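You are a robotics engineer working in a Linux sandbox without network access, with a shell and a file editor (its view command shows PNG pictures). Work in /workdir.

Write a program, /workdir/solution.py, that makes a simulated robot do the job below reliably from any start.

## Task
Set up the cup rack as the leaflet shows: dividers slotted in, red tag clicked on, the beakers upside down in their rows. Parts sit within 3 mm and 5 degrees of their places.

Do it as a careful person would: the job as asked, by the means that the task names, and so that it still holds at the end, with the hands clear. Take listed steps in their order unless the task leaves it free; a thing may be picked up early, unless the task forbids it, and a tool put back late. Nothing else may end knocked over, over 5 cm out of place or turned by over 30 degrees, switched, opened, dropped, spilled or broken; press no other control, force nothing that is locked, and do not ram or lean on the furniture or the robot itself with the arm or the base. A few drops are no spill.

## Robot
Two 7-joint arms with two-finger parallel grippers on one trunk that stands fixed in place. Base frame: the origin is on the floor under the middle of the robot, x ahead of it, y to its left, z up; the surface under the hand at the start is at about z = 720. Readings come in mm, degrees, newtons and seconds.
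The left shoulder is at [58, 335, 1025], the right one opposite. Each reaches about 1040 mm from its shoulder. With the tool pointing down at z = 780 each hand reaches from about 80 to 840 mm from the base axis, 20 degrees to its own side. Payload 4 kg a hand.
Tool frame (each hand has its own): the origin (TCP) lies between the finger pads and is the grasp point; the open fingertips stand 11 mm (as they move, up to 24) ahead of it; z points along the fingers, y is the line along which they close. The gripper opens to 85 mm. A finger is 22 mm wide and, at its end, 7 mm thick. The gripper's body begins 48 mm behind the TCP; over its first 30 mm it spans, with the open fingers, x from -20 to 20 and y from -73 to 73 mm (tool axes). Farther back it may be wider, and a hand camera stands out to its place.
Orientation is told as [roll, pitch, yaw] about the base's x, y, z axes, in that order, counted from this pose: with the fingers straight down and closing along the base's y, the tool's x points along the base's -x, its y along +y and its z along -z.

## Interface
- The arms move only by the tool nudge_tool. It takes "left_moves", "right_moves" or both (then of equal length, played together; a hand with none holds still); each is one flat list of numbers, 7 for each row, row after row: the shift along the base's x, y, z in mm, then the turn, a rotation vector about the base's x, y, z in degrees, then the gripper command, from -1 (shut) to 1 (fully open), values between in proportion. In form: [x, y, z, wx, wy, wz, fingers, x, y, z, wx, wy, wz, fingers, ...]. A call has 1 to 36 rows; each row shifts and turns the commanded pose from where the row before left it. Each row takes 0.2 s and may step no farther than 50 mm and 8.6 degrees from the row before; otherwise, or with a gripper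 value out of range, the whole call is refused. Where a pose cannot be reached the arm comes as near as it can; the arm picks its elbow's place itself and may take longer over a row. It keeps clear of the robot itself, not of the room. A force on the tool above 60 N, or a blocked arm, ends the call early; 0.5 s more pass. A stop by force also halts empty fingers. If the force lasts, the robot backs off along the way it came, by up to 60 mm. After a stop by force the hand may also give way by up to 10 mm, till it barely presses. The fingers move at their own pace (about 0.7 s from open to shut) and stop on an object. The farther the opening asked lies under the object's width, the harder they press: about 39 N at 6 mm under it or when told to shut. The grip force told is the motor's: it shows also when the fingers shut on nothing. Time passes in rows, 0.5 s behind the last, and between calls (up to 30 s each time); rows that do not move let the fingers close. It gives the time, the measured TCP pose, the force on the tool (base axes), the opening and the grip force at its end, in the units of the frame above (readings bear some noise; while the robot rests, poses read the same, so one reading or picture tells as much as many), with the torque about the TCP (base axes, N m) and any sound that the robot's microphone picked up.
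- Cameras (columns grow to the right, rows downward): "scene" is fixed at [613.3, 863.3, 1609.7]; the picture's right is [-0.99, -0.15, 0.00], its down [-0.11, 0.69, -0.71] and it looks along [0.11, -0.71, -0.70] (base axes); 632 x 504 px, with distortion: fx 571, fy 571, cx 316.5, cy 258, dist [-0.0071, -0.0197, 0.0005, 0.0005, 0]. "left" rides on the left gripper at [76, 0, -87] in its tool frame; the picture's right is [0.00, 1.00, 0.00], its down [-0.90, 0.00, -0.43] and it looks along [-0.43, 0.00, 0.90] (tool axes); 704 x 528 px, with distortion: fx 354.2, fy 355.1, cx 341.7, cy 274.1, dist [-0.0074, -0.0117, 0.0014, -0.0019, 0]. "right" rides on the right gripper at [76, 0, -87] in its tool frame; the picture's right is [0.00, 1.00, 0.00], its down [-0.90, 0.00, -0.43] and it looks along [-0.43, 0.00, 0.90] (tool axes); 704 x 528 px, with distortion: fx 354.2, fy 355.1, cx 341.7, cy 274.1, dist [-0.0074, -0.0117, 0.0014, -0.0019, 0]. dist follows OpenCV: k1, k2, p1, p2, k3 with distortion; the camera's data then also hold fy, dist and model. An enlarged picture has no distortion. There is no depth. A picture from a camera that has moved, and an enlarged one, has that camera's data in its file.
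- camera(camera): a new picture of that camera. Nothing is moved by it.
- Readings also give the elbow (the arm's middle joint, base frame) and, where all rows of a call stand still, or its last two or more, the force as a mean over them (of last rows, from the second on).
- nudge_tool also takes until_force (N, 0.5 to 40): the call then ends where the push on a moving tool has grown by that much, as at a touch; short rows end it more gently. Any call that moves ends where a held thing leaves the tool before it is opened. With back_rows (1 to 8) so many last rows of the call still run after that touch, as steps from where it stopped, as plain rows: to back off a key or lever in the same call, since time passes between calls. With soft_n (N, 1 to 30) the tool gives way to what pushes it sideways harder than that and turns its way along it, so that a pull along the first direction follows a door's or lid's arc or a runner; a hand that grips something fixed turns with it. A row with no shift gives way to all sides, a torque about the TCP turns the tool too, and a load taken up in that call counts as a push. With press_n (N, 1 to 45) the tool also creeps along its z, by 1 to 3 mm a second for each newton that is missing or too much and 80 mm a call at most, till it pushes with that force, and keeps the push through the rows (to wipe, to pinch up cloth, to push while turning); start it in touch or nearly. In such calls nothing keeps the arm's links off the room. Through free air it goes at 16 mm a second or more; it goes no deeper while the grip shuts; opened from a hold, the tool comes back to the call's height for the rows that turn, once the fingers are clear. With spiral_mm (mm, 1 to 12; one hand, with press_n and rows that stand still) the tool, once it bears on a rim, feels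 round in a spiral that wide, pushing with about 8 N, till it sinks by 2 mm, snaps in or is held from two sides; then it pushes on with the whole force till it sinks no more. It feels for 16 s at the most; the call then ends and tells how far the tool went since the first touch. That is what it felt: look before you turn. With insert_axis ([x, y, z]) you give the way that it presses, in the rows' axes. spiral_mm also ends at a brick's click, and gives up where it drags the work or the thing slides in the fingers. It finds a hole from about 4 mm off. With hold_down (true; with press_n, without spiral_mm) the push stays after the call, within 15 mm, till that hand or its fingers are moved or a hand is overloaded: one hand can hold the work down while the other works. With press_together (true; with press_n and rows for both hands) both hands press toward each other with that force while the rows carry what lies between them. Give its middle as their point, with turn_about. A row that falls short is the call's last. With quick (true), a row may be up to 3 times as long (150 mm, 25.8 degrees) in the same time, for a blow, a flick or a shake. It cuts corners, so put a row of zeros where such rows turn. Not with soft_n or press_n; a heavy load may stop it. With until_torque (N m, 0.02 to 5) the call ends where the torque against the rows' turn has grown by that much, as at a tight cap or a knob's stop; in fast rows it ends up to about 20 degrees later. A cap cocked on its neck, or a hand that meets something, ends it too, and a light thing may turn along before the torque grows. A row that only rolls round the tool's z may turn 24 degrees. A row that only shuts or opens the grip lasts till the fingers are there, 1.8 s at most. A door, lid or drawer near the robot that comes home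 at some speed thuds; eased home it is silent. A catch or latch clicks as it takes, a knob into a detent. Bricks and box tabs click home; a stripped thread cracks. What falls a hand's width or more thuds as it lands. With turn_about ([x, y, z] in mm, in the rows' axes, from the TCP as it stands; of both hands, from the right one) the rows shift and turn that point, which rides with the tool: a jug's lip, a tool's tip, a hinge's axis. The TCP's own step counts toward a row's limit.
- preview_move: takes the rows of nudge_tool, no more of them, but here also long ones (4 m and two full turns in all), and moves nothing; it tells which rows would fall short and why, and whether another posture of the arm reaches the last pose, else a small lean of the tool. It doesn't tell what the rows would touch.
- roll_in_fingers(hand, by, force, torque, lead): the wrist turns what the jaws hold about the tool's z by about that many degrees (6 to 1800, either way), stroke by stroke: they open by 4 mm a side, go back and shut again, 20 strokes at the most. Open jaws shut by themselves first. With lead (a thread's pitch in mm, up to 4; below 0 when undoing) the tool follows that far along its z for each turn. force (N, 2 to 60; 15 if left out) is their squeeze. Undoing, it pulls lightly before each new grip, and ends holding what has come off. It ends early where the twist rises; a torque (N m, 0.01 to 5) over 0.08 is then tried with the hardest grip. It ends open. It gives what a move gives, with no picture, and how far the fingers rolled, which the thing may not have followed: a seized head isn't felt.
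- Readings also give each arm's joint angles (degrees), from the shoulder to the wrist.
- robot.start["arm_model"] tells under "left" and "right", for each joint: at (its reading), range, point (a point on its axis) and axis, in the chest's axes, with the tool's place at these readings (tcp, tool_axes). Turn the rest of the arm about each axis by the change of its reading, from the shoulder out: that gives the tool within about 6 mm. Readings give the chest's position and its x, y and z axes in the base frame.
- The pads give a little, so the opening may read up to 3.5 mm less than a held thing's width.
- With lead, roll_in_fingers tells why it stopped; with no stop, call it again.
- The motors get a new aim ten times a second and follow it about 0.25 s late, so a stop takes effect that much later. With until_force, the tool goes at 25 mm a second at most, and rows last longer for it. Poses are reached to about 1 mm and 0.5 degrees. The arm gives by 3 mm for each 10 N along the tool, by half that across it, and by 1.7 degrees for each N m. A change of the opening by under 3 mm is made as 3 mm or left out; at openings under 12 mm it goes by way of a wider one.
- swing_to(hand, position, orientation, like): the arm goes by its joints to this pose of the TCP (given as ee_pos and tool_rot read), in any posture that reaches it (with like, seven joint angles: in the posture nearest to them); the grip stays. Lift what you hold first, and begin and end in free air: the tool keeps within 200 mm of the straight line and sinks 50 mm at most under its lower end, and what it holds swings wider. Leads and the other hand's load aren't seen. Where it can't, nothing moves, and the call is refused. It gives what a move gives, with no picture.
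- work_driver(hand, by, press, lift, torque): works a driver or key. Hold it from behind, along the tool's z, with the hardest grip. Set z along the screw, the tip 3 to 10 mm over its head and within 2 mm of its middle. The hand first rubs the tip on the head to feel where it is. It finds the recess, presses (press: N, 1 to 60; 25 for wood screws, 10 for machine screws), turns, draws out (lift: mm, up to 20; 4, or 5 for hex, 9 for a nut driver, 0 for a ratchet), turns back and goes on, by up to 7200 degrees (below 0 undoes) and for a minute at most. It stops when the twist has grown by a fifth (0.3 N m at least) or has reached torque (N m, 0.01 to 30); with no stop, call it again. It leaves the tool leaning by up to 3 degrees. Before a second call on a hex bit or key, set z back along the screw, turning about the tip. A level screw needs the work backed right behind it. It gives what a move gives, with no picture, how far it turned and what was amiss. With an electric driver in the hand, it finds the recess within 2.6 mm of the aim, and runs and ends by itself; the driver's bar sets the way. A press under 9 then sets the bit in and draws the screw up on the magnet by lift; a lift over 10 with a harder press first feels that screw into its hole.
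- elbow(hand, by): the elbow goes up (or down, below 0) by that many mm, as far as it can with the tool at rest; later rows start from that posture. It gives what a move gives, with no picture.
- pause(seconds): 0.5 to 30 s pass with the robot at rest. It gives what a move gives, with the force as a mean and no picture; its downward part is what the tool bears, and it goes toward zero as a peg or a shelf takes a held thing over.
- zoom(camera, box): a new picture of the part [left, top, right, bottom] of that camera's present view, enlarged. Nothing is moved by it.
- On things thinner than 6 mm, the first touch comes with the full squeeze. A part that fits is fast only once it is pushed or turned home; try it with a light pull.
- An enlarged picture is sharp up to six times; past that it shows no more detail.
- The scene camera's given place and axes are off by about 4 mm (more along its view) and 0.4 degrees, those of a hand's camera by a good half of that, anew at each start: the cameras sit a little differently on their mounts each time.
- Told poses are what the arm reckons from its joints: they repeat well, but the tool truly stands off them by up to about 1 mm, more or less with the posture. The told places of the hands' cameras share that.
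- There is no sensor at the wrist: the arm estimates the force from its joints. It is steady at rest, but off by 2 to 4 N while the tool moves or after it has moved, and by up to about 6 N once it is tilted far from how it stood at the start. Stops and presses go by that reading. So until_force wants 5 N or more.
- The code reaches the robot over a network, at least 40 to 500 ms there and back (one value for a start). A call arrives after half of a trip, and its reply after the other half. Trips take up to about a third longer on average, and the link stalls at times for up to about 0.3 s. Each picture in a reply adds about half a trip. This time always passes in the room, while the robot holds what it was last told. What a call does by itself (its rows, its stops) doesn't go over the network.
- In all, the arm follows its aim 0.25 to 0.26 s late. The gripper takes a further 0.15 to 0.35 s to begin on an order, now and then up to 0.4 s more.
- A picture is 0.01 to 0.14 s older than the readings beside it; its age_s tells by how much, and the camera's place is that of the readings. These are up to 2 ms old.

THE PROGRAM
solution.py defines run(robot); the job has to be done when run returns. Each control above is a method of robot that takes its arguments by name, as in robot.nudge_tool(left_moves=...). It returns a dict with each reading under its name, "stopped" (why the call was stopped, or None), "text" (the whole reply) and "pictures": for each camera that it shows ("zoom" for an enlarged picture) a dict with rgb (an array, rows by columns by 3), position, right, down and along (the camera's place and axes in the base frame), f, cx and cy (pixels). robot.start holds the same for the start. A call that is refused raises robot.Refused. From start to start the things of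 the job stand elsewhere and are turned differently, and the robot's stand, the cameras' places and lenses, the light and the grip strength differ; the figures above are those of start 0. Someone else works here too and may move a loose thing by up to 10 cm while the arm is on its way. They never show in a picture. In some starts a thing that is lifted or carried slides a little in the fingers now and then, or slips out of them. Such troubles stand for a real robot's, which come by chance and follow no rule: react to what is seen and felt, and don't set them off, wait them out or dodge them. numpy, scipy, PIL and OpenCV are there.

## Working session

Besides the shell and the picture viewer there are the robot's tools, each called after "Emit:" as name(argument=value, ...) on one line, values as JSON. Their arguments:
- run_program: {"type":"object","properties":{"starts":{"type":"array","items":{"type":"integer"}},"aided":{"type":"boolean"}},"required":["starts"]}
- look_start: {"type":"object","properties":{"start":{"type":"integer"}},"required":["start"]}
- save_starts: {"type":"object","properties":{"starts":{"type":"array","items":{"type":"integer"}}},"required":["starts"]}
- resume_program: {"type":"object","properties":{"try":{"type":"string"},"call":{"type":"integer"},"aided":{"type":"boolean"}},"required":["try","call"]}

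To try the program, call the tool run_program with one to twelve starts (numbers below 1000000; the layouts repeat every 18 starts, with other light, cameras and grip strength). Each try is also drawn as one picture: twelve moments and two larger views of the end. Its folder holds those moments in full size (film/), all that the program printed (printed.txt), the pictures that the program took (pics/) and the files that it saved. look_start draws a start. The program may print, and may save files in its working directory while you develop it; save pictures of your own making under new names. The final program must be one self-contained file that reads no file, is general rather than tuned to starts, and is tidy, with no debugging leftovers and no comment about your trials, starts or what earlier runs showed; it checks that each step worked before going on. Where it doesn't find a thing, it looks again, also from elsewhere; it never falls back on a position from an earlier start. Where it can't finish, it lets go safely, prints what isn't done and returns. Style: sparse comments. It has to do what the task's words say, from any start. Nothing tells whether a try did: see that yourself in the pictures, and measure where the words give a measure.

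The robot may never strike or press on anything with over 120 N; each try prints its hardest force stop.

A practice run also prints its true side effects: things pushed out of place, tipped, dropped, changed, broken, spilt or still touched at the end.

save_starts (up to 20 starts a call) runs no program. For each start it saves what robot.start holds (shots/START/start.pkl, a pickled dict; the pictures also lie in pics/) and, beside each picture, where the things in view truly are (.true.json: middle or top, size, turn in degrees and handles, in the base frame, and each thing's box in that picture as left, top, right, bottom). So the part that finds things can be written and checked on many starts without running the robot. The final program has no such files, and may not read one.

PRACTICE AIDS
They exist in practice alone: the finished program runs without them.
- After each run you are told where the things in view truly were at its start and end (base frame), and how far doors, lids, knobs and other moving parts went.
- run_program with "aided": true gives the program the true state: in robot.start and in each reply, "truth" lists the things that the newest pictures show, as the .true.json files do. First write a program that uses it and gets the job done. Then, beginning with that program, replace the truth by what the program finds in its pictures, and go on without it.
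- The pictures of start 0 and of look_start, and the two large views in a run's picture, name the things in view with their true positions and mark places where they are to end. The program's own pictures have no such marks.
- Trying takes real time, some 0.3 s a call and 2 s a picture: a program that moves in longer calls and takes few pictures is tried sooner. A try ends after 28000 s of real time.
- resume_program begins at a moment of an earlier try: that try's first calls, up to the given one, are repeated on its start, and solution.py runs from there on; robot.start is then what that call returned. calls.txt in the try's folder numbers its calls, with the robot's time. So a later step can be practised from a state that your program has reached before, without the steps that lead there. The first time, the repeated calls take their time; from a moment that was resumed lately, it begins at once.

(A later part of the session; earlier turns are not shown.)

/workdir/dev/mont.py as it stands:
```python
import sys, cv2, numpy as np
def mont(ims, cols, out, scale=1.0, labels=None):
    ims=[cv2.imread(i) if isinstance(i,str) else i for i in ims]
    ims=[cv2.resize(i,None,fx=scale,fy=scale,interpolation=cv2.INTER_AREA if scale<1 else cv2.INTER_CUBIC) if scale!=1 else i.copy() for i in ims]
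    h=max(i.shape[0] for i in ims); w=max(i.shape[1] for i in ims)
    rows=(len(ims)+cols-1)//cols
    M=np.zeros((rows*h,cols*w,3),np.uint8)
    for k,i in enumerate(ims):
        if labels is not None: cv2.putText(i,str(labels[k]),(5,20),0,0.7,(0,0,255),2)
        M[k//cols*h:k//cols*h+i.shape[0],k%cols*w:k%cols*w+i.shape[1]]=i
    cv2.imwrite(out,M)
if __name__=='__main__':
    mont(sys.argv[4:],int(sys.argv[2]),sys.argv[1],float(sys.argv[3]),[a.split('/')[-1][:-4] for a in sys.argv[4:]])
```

```bash
cd /workdir && sed -n 330,440p runs/057_start429/log.txt | cut -c1-220
```

```text
  #258 682.0 move right 1 rows to [ 594.  -246.7  802.2] off [ 0.4  0.1 -0.1] 0.24 w 0.0 F [ 0.6  0.4 -2.8] q [  6.  46.  -6.  85.   5.  49. -57.]   
TROUBLE left short divider: it had to be freed first
CHECKPOINT 258
  #259 683.4 move right 1 rows to [ 594.  -246.7  802.2] off [ 0.3  0.3 -0.2] 0.25 w 10.0 F [ 1.4 -0.1 -2.9] q [  6.  46.  -5.  85.   5.  48. -58.]   
  #260 684.5 move right 2 rows to [ 593.9 -246.8  845.3] off [-0.1 -0.1  0.3] 0.33 w 10.0 F [ 0.4 -0.2 -0.3] q [  6.  42.  -6.  84.   5.  54. -57.]   
  #261 687.7 move right 10 rows to [ 523.6 -441.3 1036.1] off [-0.3 -0.6  0.2] 0.34 w 85.2 F [0.  0.2 0.4] q [-23.  14. -12.  94.   4.  57.  -3.]   
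  rack [573.89, -453.01, 719.23] ypr [-135.05, 0.03, 0.02] share 0.88
  #263 693.3 move right 10 rows to [ 740.8 -259.5 1024.7] off [ 0.1 -0.5  0.4] 0.50 w 85.2 F [ 0.5 -2.3  1.4] q [  0.  46. -16.  45.  12.  76.  -5.]   
  divider shares []
noted []
  divider shares [np.float64(0.9), np.float64(0.92), np.float64(0.75)]
noted []
  #265 700.6 move left 8 rows to [ 574.9 -190.   899.4] off [ 0.3  0.4 -1. ] 0.48 w 85.2 F [-0.1  0.3  0.5] q [ 52.  48.  15.  66. -19.  43.  14.]   
  study short [627.93, -277.79, 737.58] ypr [-40.08, 1.89, 126.52] votes [0.78, 1.31] [ 95.7 131.8] eye [ 594.5 -213.2 1007.5]
  #267 705.7 move right 3 rows to [ 712.7 -284.9  914. ] off [ 0.1 -0.2  0.6] 0.21 w 85.2 F [ 0.1  0.  -0.7] q [ -2.  52. -14.  51.  12.  75.  -4.]   
  study short [628.23, -277.99, 733.69] ypr [-40.48, 0.39, 125.95] votes [0.62, 1.15] [ 75.8 116. ] eye [ 784.3 -278.5 1003. ]
     [627.7, -277.76, 732.98] ypr [-40.06, -0.0, -53.67] ['0.99 6.2', '0.99 -1.9']
  #269 713.0 move left 3 rows to [ 680.6 -121.5  894.7] off [-0.1 -1.6 -0.3] 0.18 w 85.2 F [ 1.1 -0.7  0.3] q [ 35.  55.   9.  52. -22.  52.  27.]   
  study short [627.58, -278.05, 733.21] ypr [-40.09, 0.39, -55.06] votes [0.62, 1.04] [ 76.  104.7] eye [ 703.  -143.  1003.2]
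     [627.18, -277.87, 732.84] ypr [-40.07, 0.11, -53.8] ['0.99 8.6', '0.99 -2.5']
found short [627.18, -277.87, 733.8] ypr [-40.07, 0.11, -53.8] stray mouth -130.14888235168044
  #271 734.8 move left 10 rows to [454.2 107.8 980. ] off [-0.8 -1.1 -0.5] 0.36 w 85.2 F [0.3 0.  1. ] q [ 46.  17.  22. 101.  -9.  54.   9.]   
  #272 737.0 move right 7 rows to [ 552.9 -215.4  845. ] off [-0.3  0.2  0.5] 0.36 w 20.1 F [ 1.1  0.4 -0.4] q [ 10.  39.  -5.  91.   4.  50. -56.]   
  #273 738.9 move left 1 rows to [454.2 107.8 980. ] off [ 0.3 -0.6 -0.9] 0.43 w 85.2 F [ 0.4 -0.3  1.4] q [ 46.  17.  22. 101.  -9.  54.   9.]   
take short right cost 20.9 [627.18, -277.87, 733.8] ypr [-40.07, 0.11, -53.8] -> [627.94, -279.15, 733.69] ypr [-40.3, 0.11, -53.8] share 0.99 hold [-97.04, -7.46, 5.46] ypr [-0.09, -0.06, -126.2] 35.664756334002405
  #275 740.5 move right 2 rows to [ 553.9 -216.4  773.1] off [ 0.8 -0.  -0. ] 0.10 w 49.1 F [-1.3 -1.3  1.1] q [ 10.  46.  -4.  93.   4.  41. -56.]   
  #276 742.7 move right 7 rows to [ 553.4 -216.4  741.9] off [-0.3  0.1 -0.2] 0.10 w 49.1 F [ 0.  -1.   0.1] q [ 11.  49.  -3.  94.   4.  37. -56.] {'until_force': 8}  
  #277 748.5 move right 1 rows to [ 553.4 -216.4  741.9] off [ 0.2 -0.3  2.2] 0.10 w 26.4 F [-0.9 -1.1  4.4] q [ 11.  49.  -3.  94.   4.  37. -56.]   
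  #278 750.2 move right 1 rows to [ 553.4 -216.4  741.9] off [ 0.5 -0.6  2.5] 0.10 w 2.7 F [-0.6 -1.7  5.7] q [ 11.  49.  -3.  94.   4.  37. -56.]   
  gripped at 750.2
  #279 753.2 move right 11 rows to [ 553.9 -216.4  793.1] off [ 0.3 -0.4  0.8] 0.10 w 2.7 F [ 0.7 -1.3 -2. ] q [ 11.  44.  -4.  93.   4.  44. -56.] {'until_force': 25}  
  #280 756.0 move right 10 rows to [ 553.9 -216.4 1024.6] off [0.2 0.1 1.5] 0.13 w 2.7 F [ 1.1  0.5 -0.7] q [ 10.  28.  -5.  73.   2.  79. -55.]   
  #281 757.0 move right 1 rows to [ 552.9 -215.4 1024.6] off [0.7 0.1 1. ] 0.13 w 2.7 F [0.9 0.5 0.1] q [ 10.  28.  -5.  73.   2.  79. -55.]   
  #282 758.1 move left 1 rows to [454.2 107.8 980. ] off [ 0.3 -0.6 -0.8] 0.34 w 85.2 F [ 0.2 -0.1  1. ] q [ 46.  17.  22. 101.  -9.  54.   9.]   
hand over [450.0, 0.0, 1080.35] ypr [131.85, -19.14, -32.62] [17.32, -0.0, 24.32] ypr [180.0, -45.0, 180.0]
  #283 766.0 move right 28 rows to [ 510.3  -69.8 1051.2] off [ 3.7 -3.   0.1] 1.45 w 10.9 F [ 3.8 -4.7 -0.5] q [-31.  27. -62.  99.  -4.  40. 105.]   
  #284 767.0 move right 1 rows to [ 510.3  -69.8 1051.2] off [ 0.9 -1.3 -0.1] 0.59 w 10.9 F [ 5.3 -6.4  0.4] q [-31.  27. -62.  99.  -4.  40. 106.]   
  #285 769.2 move left 7 rows to [ 414.8   37.4 1227.9] off [ 1.3 -0.8 -1.8] 0.39 w 85.2 F [0.4 0.3 1.5] q [ 46.   9.  18.  67. -14.  89.  41.]   
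  in the air [-0.1, -5.46, 11.8] ypr [2.45, 5.08, 28.15] 0.270935960591133
  #288 773.0 move left 1 rows to [ 414.8   37.4 1227.9] off [ 0.8 -0.1 -1.8] 0.35 w 85.2 F [-0.6  0.6  0.4] q [ 46.   9.  18.  67. -14.  89.  41.]   
  #289 774.9 move left 6 rows to [ 406.    55.4 1284.5] off [ 0.7 -0.4 -1.8] 0.33 w 85.2 F [0.  0.1 0.8] q [ 44.   9.  18.  55. -15. 100.  40.]   
  #290 776.1 move left 2 rows to [ 398.7   70.4 1331.6] off [ 0.6 -0.8 -1.9] 0.33 w 85.2 F [-0.7  0.3  1.2] q [ 41.  12.  18.  43. -17. 111.  40.]   
  #291 778.9 move left 9 rows to [ 367.6  157.8 1150. ] off [ 0.3 -0.2 -1.2] 0.42 w 85.2 F [-1.   0.5  2. ] q [45. -2. 16. 91.  0. 82.  1.]   
  hand over failed: it is not in the fingers as it should be
  #292 780.0 move left 1 rows to [ 367.6  157.8 1150. ] off [ 0.2 -0.5 -1.9] 0.45 w 85.2 F [-0.1  0.1  2.1] q [45. -2. 16. 91.  0. 82.  1.]   
hand over [450.0, 0.0, 1080.35] ypr [131.85, -19.14, -32.62] [17.32, -0.0, 24.32] ypr [180.0, -45.0, 180.0]
  #293 782.5 move right 1 rows to [ 510.3  -69.8 1051.2] off [-2.1  2.9 -0.8] 1.59 w 2.7 F [ 1.  -1.2  0.9] q [-30.  27. -62.  99.  -3.  41. 106.]   
  #294 783.5 move right 1 rows to [ 510.3  -69.8 1051.2] off [-0.2 -0.3  0.2] 0.56 w 2.7 F [ 0.2 -1.7  0.4] q [-31.  26. -62.  99.  -4.  41. 105.]   
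  #295 785.7 move left 6 rows to [ 414.8   37.4 1227.9] off [ 1.1 -1.2 -1.5] 0.34 w 85.2 F [-0.5  0.2  0.1] q [ 43.   9.  13.  67. -13.  88.  40.]   
  in the air [0.0, -0.83, 2.8] ypr [-0.28, 0.71, 3.83] 0.2440944881889764
  #298 789.4 move left 1 rows to [ 414.8   37.4 1227.9] off [ 0.8 -1.  -1.5] 0.27 w 85.2 F [-0.4  0.1 -0.1] q [ 43.   9.  13.  67. -13.  88.  40.]   
  #299 791.4 move left 6 rows to [ 406.    55.4 1284.5] off [-0.3 -1.  -2. ] 0.34 w 85.2 F [ 0.6 -1.3 -0.2] q [ 41.   9.  14.  56. -14.  99.  40.]   
  #300 792.6 move left 2 rows to [ 398.7   70.4 1331.6] off [-0.2 -0.7 -1.4] 0.27 w 85.2 F [ 1.5 -0.3  0.2] q [ 42.  11.  19.  43. -18. 110.  40.]   
  #301 795.3 move left 9 rows to [ 367.6  157.8 1150. ] off [-0.3 -0.8 -1.6] 0.28 w 85.2 F [ 0.6 -0.2  0.8] q [46. -2. 16. 91.  0. 82.  0.]   
  hand over failed: it is not in the fingers as it should be
  #302 796.5 move left 1 rows to [ 367.6  157.8 1150. ] off [-0.3 -0.9 -1.6] 0.37 w 85.2 F [ 0.8 -0.2  0.3] q [46. -2. 16. 91.  0. 82.  0.]   
hand over [450.0, 0.0, 1080.35] ypr [131.85, -19.14, -32.62] [17.32, -0.0, 24.32] ypr [180.0, -45.0, 180.0]
  #303 799.2 move right 1 rows to [ 510.3  -69.8 1051.2] off [-0.4 -0.2  0.2] 0.49 w 2.7 F [ 1.1 -1.5  0.4] q [-31.  26. -62.  99.  -4.  41. 105.]   
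  #304 801.3 move left 6 rows to [ 414.8   37.4 1227.9] off [ 0.6 -1.7 -2.3] 0.66 w 85.2 F [ 0.1 -1.  -0.4] q [ 44.   9.  14.  67. -13.  89.  40.]   
  in the air [-3.6, 0.14, 10.31] ypr [-0.06, -3.92, 5.9] 0.272
  #307 805.1 move left 1 rows to [ 414.8   37.4 1227.9] off [ 0.3 -1.3 -2. ] 0.47 w 85.2 F [-0.2 -0.1  0.2] q [ 44.   9.  14.  67. -13.  88.  40.]   
  #308 807.1 move left 6 rows to [ 406.    55.4 1284.5] off [-0.3 -0.9 -1.8] 0.47 w 85.2 F [-0.9 -0.9  0.3] q [ 42.   9.  14.  55. -14. 100.  40.]   
  #309 808.3 move left 2 rows to [ 398.7   70.4 1331.6] off [ 0.2 -1.2 -1.7] 0.40 w 85.2 F [ 0.7 -1.   0.7] q [ 39.  12.  15.  42. -16. 110.  39.]   
  #310 811.0 move left 9 rows to [ 367.6  157.8 1150. ] off [-1.1 -1.5 -2.2] 0.36 w 85.2 F [ 0.7 -0.7  0.1] q [42. -2. 12. 91.  0. 82.  0.]   
  hand over failed: it is not in the fingers as it should be
  #311 812.2 move left 1 rows to [ 367.6  157.8 1150. ] off [-1.  -1.8 -2.1] 0.31 w 85.2 F [-0.2 -0.5  0.4] q [42. -2. 12. 91.  0. 82.  0.]   
hand over [450.0, 0.0, 1080.35] ypr [131.85, -19.14, -32.62] [17.32, -0.0, 24.32] ypr [180.0, -45.0, 180.0]
  #312 814.6 move right 1 rows to [ 510.3  -69.8 1051.2] off [-0.4 -0.1  0.2] 0.49 w 2.7 F [ 1.6 -1.6  0.2] q [-31.  26. -62.  99.  -4.  41. 105.]   
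  #313 816.8 move left 6 rows to [ 414.8   37.4 1227.9] off [-0.2 -2.3 -2. ] 0.45 w 85.2 F [0.9 0.7 1.5] q [ 46.   9.  16.  67. -13.  88.  40.]   
  in the air [-0.01, -0.42, 2.73] ypr [-1.6, -0.52, 5.4] 0.22924901185770752
  #316 820.5 move left 1 rows to [ 414.8   37.4 1227.9] off [-0.1 -1.9 -2.2] 0.39 w 85.2 F [1.  1.5 1.3] q [ 46.   9.  16.  67. -14.  88.  40.]   
  #317 822.5 move left 6 rows to [ 406.    55.4 1284.5] off [-1.2 -1.8 -2.6] 0.35 w 85.2 F [ 0.4 -0.2 -0.1] q [ 44.   9.  17.  56. -14.  99.  40.]   
  #318 823.6 move left 2 rows to [ 398.7   70.4 1331.6] off [-0.7 -1.5 -1.9] 0.35 w 85.2 F [-0.2  0.3 -0.3] q [ 40.  12.  17.  43. -17. 110.  40.]   
  #319 826.4 move left 9 rows to [ 367.6  157.8 1150. ] off [-1.6 -0.9 -2.2] 0.36 w 85.2 F [ 0.2 -0.4  0.6] q [44. -3. 14. 91.  1. 82.  0.]   
  hand over failed: it is not in the fingers as it should be
  #320 827.6 move left 1 rows to [ 367.6  157.8 1150. ] off [-1.1 -2.  -2.6] 0.36 w 85.2 F [ 1.  -0.8  1.8] q [44. -2. 14. 91.  1. 82.  0.]   
hand over [450.0, 0.0, 1080.35] ypr [131.85, -19.14, -32.62] [17.32, -0.0, 24.32] ypr [180.0, -45.0, 180.0]
  #321 830.0 move right 1 rows to [ 510.3  -69.8 1051.2] off [-0.4 -0.1  0.2] 0.49 w 2.4 F [ 2.2 -1.4  0.3] q [-31.  26. -62.  99.  -4.  41. 105.]   
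  #322 832.0 move left 6 rows to [ 414.8   37.4 1227.9] off [-0.9 -2.6 -1.9] 0.27 w 85.2 F [-0.4 -0.1 -0.1] q [ 42.   9.  12.  67. -12.  88.  40.]   
  in the air [0.05, 1.24, 0.02] ypr [-1.31, -0.58, 10.11] 0.2
  #325 835.8 move left 1 rows to [ 414.8   37.4 1227.9] off [-1.  -2.3 -2. ] 0.14 w 85.2 F [ 0.2 -0.4  0.3] q [ 42.   9.  12.  67. -12.  88.  39.]   
  #326 837.8 move left 6 rows to [ 406.    55.4 1284.5] off [-0.6 -2.5 -2.6] 0.14 w 85.2 F [-0.1 -0.4  0.2] q [ 44.   9.  17.  56. -14.  99.  40.]   
  #327 838.7 move left 1 rows to [ 406.    55.4 1284.5] off [-1.   0.4  0.1] 0.21 w 85.2 F [-0.3  0.   0.1] q [ 44.   9.  18.  55. -14. 100.  40.]   
  #328 839.9 move left 2 rows to [ 398.7   70.4 1331.6] off [-0.5  0.9  0.8] 0.14 w 85.2 F [ 0.9 -0.6 -0.1] q [ 41.  12.  18.  42. -17. 111.  40.]   
  #329 842.7 move left 9 rows to [ 367.6  157.8 1150. ] off [-1.8  0.9  0.4] 0.14 w 85.2 F [ 0.  -0.8  1. ] q [44. -3. 15. 91.  1. 82.  0.]   
  hand over failed: it is not in the fingers as it should be
  #330 843.9 move left 1 rows to [ 367.6  157.8 1150. ] off [-0.9  0.3  0.7] 0.14 w 85.2 F [-0.5 -1.1  0.8] q [44. -3. 15. 91.  1. 82.  0.]   
hand over [450.0, 0.0, 1080.35] ypr [131.85, -19.14, -32.62] [17.32, -0.0, 24.32] ypr [180.0, -45.0, 180.0]
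  #331 846.4 move right 1 rows to [ 510.3  -69.8 1051.2] off [-0.4 -0.2  0.2] 0.49 w 2.4 F [ 2.2 -2.7  0.5] q [-31.  26. -62.  99.  -4.  41. 105.]   
  #332 848.4 move left 6 rows to [ 414.8   37.4 1227.9] off [-0.5  0.2  1.1] 0.28 w 85.2 F [-1.1 -0.1  2.5] q [ 43.   9.  13.  67. -13.  89.  40.]   
  in the air [0.01, -0.06, 3.17] ypr [-1.1, -0.22, 4.98] 0.19367588932806323
  #335 852.2 move left 1 rows to [ 414.8   37.4 1227.9] off [-0.7 -0.   0.5] 0.17 w 85.2 F [ 0.3 -0.9  1.8] q [ 43.   9.  13.  67. -13.  88.  40.]   
  #336 854.1 move left 6 rows to [ 406.    55.4 1284.5] off [-1.1  0.6 -0.6] 0.19 w 85.2 F [ 0.5 -0.3  1.2] q [ 41.   9.  13.  56. -14. 100.  39.]   
  #337 855.3 move left 2 rows to [ 398.7   70.4 1331.6] off [-1.8  0.3  0.8] 0.15 w 85.2 F [ 0.8  0.2 -0.2] q [ 41.  11.  18.  43. -17. 111.  40.]   
  #338 858.1 move left 9 rows to [ 367.6  157.8 1150. ] off [-1.4  0.4 -0.3] 0.23 w 85.2 F [-0.2 -0.8  0.3] q [45. -3. 15. 91.  1. 82.  0.]   
  hand over failed: it is not in the fingers as it should be
TROUBLE left short divider: no arm can bring it there
CHECKPOINT 338
  #339 859.2 move left 1 rows to [ 367.6  157.8 1150. ] off [-1.5 -0.1 -0.1] 0.43 w 85.2 F [0.  0.1 0.4] q [45. -3. 15. 91.  1. 82.  0.]   
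  #340 864.7 move right 23 rows to [ 742.2 -193.8 1025.5] off [-0.4  0.   0.9] 0.43 w 2.4 F [ 2.7 -1.  -1.8] q [10. 53. -6. 28.  5. 90. -1.]   
  #342 877.8 move right 57 rows to [ 742.2 -193.8  743.1] off [0.2 0.2 8.5] 0.42 w 2.4 F [1.5 0.5 0.8] q [ 9. 63. -5. 58.  6. 50. -3.] {'until_force': 6} stopped in row 21 (right hand): the force on the tool changed by a
  #343 879.3 move right 1 rows to [ 742.4 -193.6  751.6] off [-1.   0.4  0.9] 0.20 w 20.1 F [-1.1  0.9  1.4] q [ 9. 63. -5. 58.  6. 50. -3.]   heard: thud
  #344 880.7 move right 3 rows to [ 742.4 -193.6  781.6] off [-0.6 -0.9  0. ] 0.00 w 20.1 F [ 1.  -0.1  0.3] q [ 9. 60. -5. 57.  6. 53. -3.]   
  #345 881.9 move right 2 rows to [ 742.4 -193.6  846.7] off [-0.8  0.1  0.2] 0.00 w 20.1 F [ 2.8  0.2 -1.5] q [ 9. 56. -6. 54.  5. 60. -2.]   
  #346 885.1 move right 11 rows to [ 523.4 -441.5 1036. ] off [-0.6  0.1 -0.1] 0.58 w 85.2 F [ 2.2 -0.5 -0.4] q [-14.  14.   0.  95.  -1.  57.   2.]   
  rack [573.34, -452.6, 719.32] ypr [-135.02, -0.02, -0.07] share 0.91
  #348 890.7 move right 10 rows to [ 740.8 -259.5 1024.7] off [-0.2  1.   1. ] 0.19 w 85.2 F [2.4 1.1 0.9] q [ 4. 44. -4. 46.  3. 75. -1.]   
  divider shares []
noted []
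  divider shares [np.float64(0.89), np.float64(0.32)]
noted []
```

```bash
cd /workdir && cat dev/lib.py dev/seq.py dev/x_drop.py dev/build.py
```

```text
import glob,json,pickle,sys,os,time
for f in sorted(glob.glob('/workdir/dev/src/*.py')): exec(compile(open(f).read(),f,'exec'))
sys.path.insert(0,'/workdir/dev')
from mont import mont
from base import load
def yaw(P): return round(float(heading(P[:3,0])),2)
def draw(view,items,im=None,s=1):
    if im is None:
        im=np.ascontiguousarray(view.rgb[...,::-1]).astype(np.uint8)
        if s!=1: im=cv2.resize(im,None,fx=s,fy=s,interpolation=cv2.INTER_CUBIC)
    for pts,c in items:
        for u,v in (view.project(pts)+0.5)*s-0.5:
            if abs(u)<5000 and abs(v)<5000: cv2.circle(im,(int(u*16),int(v*16)),10,c,-1,cv2.LINE_AA,4)
    return im
def part_pts(view,p):
    e=ring_edges(p.kind) if p.kind in ROWS else outline(view,p.kind,p.pose)
    return apply(p.pose,e.points)
def offline(path, joints=None):
    d=pickle.load(open(path,'rb'))
    class R:
        start=d['start']
        class Refused(Exception): pass
    b=(globals().get('Job') or Survey)(R)
    w=b.world
    w.rack,w.tray=d['rack'],d['tray']; w.loose=[Part(k,p) for k,p in d['loose']]; w.room=ConvexHull(d['room'])
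    for a,q in zip(b.arms,joints or d['joints']): setq(a,q)
    return b
def setq(a,q):
    a.joints=np.array(q,float); a.pose=a.aim=a.chain(a.joints[None])[0][0]
def why(b,ways):
    for arm in b.arms:
        own=[w for w in ways if w.arm is arm and in_reach(arm,w.poses)]
        if not own: continue
        tried,tr,reached=led(arm,own)
        o=b.other(arm)
        c,near,beads=track_costs(b.world,arm,tr,o.beads(o.joints))
        for k,w in enumerate(tried):
            print(arm.side,w.poses[0][:3,3].round(),k%2,'reach',reached[k],'cost %.1f'%c[k],'near %.0f'%near[k],'slack %.0f'%arm.slack(tr[k]).min(),'room %.0f'%(-b.world.outside(beads[k])+15-BEAD_RADII).min(),'trunk %.0f'%(TRUNK[0].distance(beads[k])-BEAD_RADII).min(),'step %.0f'%abs(np.diff(tr[k],axis=0)).max(),tr[k,-1].round())
exec(open('/workdir/dev/x_dbg.py').read().split('def checkpoint')[0])
def state(run,i=-1):
    return _rich(pickle.load(open(sorted(glob.glob(f'/workdir/runs/{run}/state_*.pkl'))[i],'rb')))
def desc(w):
    e=lambda p: Rotation.from_matrix(p[:3,:3]@np.diag([1.,-1,-1])).as_euler('ZYX',degrees=True)[:2].round()
    return w and f"{w.arm.side[0]} c{w.cost:.1f} {e(w.poses[1])}->{e(w.poses[-1])} at {w.poses[-1][:3,3].round()}{' SWING' if w.posture is not None else ''}"
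log=print
import re
def joints_at(job,run,call):
    for l in open(f'/workdir/runs/{run}/log.txt'):
        if l.startswith('  #') and 'q [' in l:
            if int(l[3:].split()[0])>call: break
            setq(job.arms['right' in l[:30]],[float(x) for x in re.search(r'q \[(.*?)\]',l).group(1).split()])
def views_of(run, job=None):
    """views by call number"""
    calls=[l.split() for l in open(f'/workdir/runs/{run}/calls.txt')]
    calls=[(int(c[0]),c[3]) for c in calls if len(c)>3 and c[3] in('zoom','camera')]
    pics=[p for p in sorted(glob.glob(f'/workdir/runs/{run}/pics/*.png')) if not os.path.basename(p).startswith('000')]
    calls=calls[-len(pics):]
    return {n:p for (n,_),p in zip(calls,pics)}
def try_study(job,kind,place,views,out=None):
    it=iter(views); job.close_look=lambda *a: next(it,None)
    p=job.study(kind,np.array(place,float)); print('  =>',p and (p.kind,show(p.pose),p.stray))
    if out and p:
        fs=[]
        for i,v in enumerate(views):
            cv2.imwrite(f'/tmp/s{i}.png',draw(v,[(apply(p.pose,outline(v,p.kind,p.pose).points),(0,255,255))])); fs.append(f'/tmp/s{i}.png')
        os.system(f'python3 /workdir/dev/mont.py {out} {min(len(fs),3)} 0.8 '+' '.join(fs))
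    return p
def ckpt(run,name): return _rich(pickle.load(open(f'/workdir/runs/{run}/{name}.pkl','rb')))
def true_view(job,path):
    """a saved picture with the camera error and jaws of the arm that took it"""
    pic=load(path); v=View(pic); log_=open(os.path.dirname(path)+'/../calls.txt').read()
    best=None
    for arm in job.arms:
        lens=frame(arm.lens.eye); lens[:3,:3]=arm.lens.axes
        cam=frame(v.eye); cam[:3,:3]=v.axes
        tool=cam@inverse(lens)
        if best is None or SIDE_OF.get(path)==arm.side: best=(arm,tool)
    arm,tool=best
    return View(pic,tool[:3,:3]@arm.camera_error,jaw_solids(tool,85) if 'zoom' not in path else [])
SIDE_OF={}
def run_views(run,job,ns):
    V=views_of(run); side={}; last='left'
    for l in open(f'/workdir/runs/{run}/log.txt'):
        if l.startswith('  #'): side[int(l[3:].split()[0])+1]=l.split()[3]
    for n in ns: SIDE_OF[V[n]]=side.get(n,'left')
    return [true_view(job,V[n]) for n in ns]
import sys,glob,os
sys.path.insert(0,'/workdir/dev')
from mont import mont
def pics(run):
    calls=[l.split() for l in open(f'/workdir/runs/{run}/calls.txt')]
    calls=[(int(c[0]),float(c[1])) for c in calls if len(c)>3 and c[3] in('zoom','camera')]
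    ps=[p for p in sorted(glob.glob(f'/workdir/runs/{run}/pics/*.png'),key=lambda p:int(os.path.basename(p).split('_')[0])) if not os.path.basename(p).startswith('000')]
    print(len(calls),len(ps))
    return [(n,t,p) for (n,t),p in zip(calls[-len(ps):],ps)]
if __name__=='__main__':
    run,t0,t1=sys.argv[1],float(sys.argv[2]),float(sys.argv[3])
    cols=int(sys.argv[4]) if len(sys.argv)>4 else 4
    sc=float(sys.argv[5]) if len(sys.argv)>5 else 0.5
    sel=[x for x in pics(run) if t0<=x[1]<=t1]
    print([(n,t,os.path.basename(p)) for n,t,p in sel])
    mont([p for _,_,p in sel],cols,'/tmp/m.png',sc,[f'{n} {t:.0f}s {os.path.basename(p).split("_")[1][0]}' for n,t,p in sel])

# artificial slips: DROPS maps a seat name to the share of the carry at which the part is let go
_reach, _fill = Hands.reach, Job.fill
def fill(self, seat, parts):
    self.seat_name = seat.name
    return _fill(self, seat, parts)
def reach(self, arm, poses, pace=FREE, opening=None, **options):
    name = getattr(self, 'seat_name', None)
    if self.load and self.load.path and poses[0] is self.load.path[0] and name in DROPS:
        poses = self.load.path
        share = DROPS.pop(name)
        if share is None: share = np.random.default_rng(int(abs(self.robot.start['left_ee_pos'][0]) * 10) + self.calls).uniform(0, 3)
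        k = min(int(share), 2)
        stop = between(([arm.aim] + poses)[k], poses[k], share - k)
        _reach(self, arm, poses[:k] + [stop], pace)
        log('DROP', name, share, show(self.load.pose))
        squeeze = arm.opening
        self.move(arm, [arm.aim], opening=arm.width + 12)
        self.move(arm, [arm.aim], opening=squeeze)
        raise Trouble('artificial drop')
    return _reach(self, arm, poses, pace, opening, **options)
Hands.reach, Job.fill = reach, fill
import glob,sys,re,base64
args=sys.argv[1:]
final='--final' in args
state=[a for a in args if a.endswith('.pkl')]
extra=[a for a in args if a.endswith('.py')]
s=''.join(open(f).read() for f in sorted(glob.glob('/workdir/dev/src/*.py'))+([] if final else ['/workdir/dev/x_dbg.py'])+extra)
s=''.join(l.replace('  #FINAL','') for l in s.splitlines(True) if not l.rstrip().endswith('#DBG' if final else '#FINAL'))
if state: s+='\nSTATE = %r\n'%base64.b64encode(open(state[0],'rb').read())
for a in args:
    if '=' in a: s+='\n'+a+'\n'
compile(s,'solution.py','exec')
open('/workdir/solution.py','w').write(s)
print(len(s.splitlines()),'lines')
```

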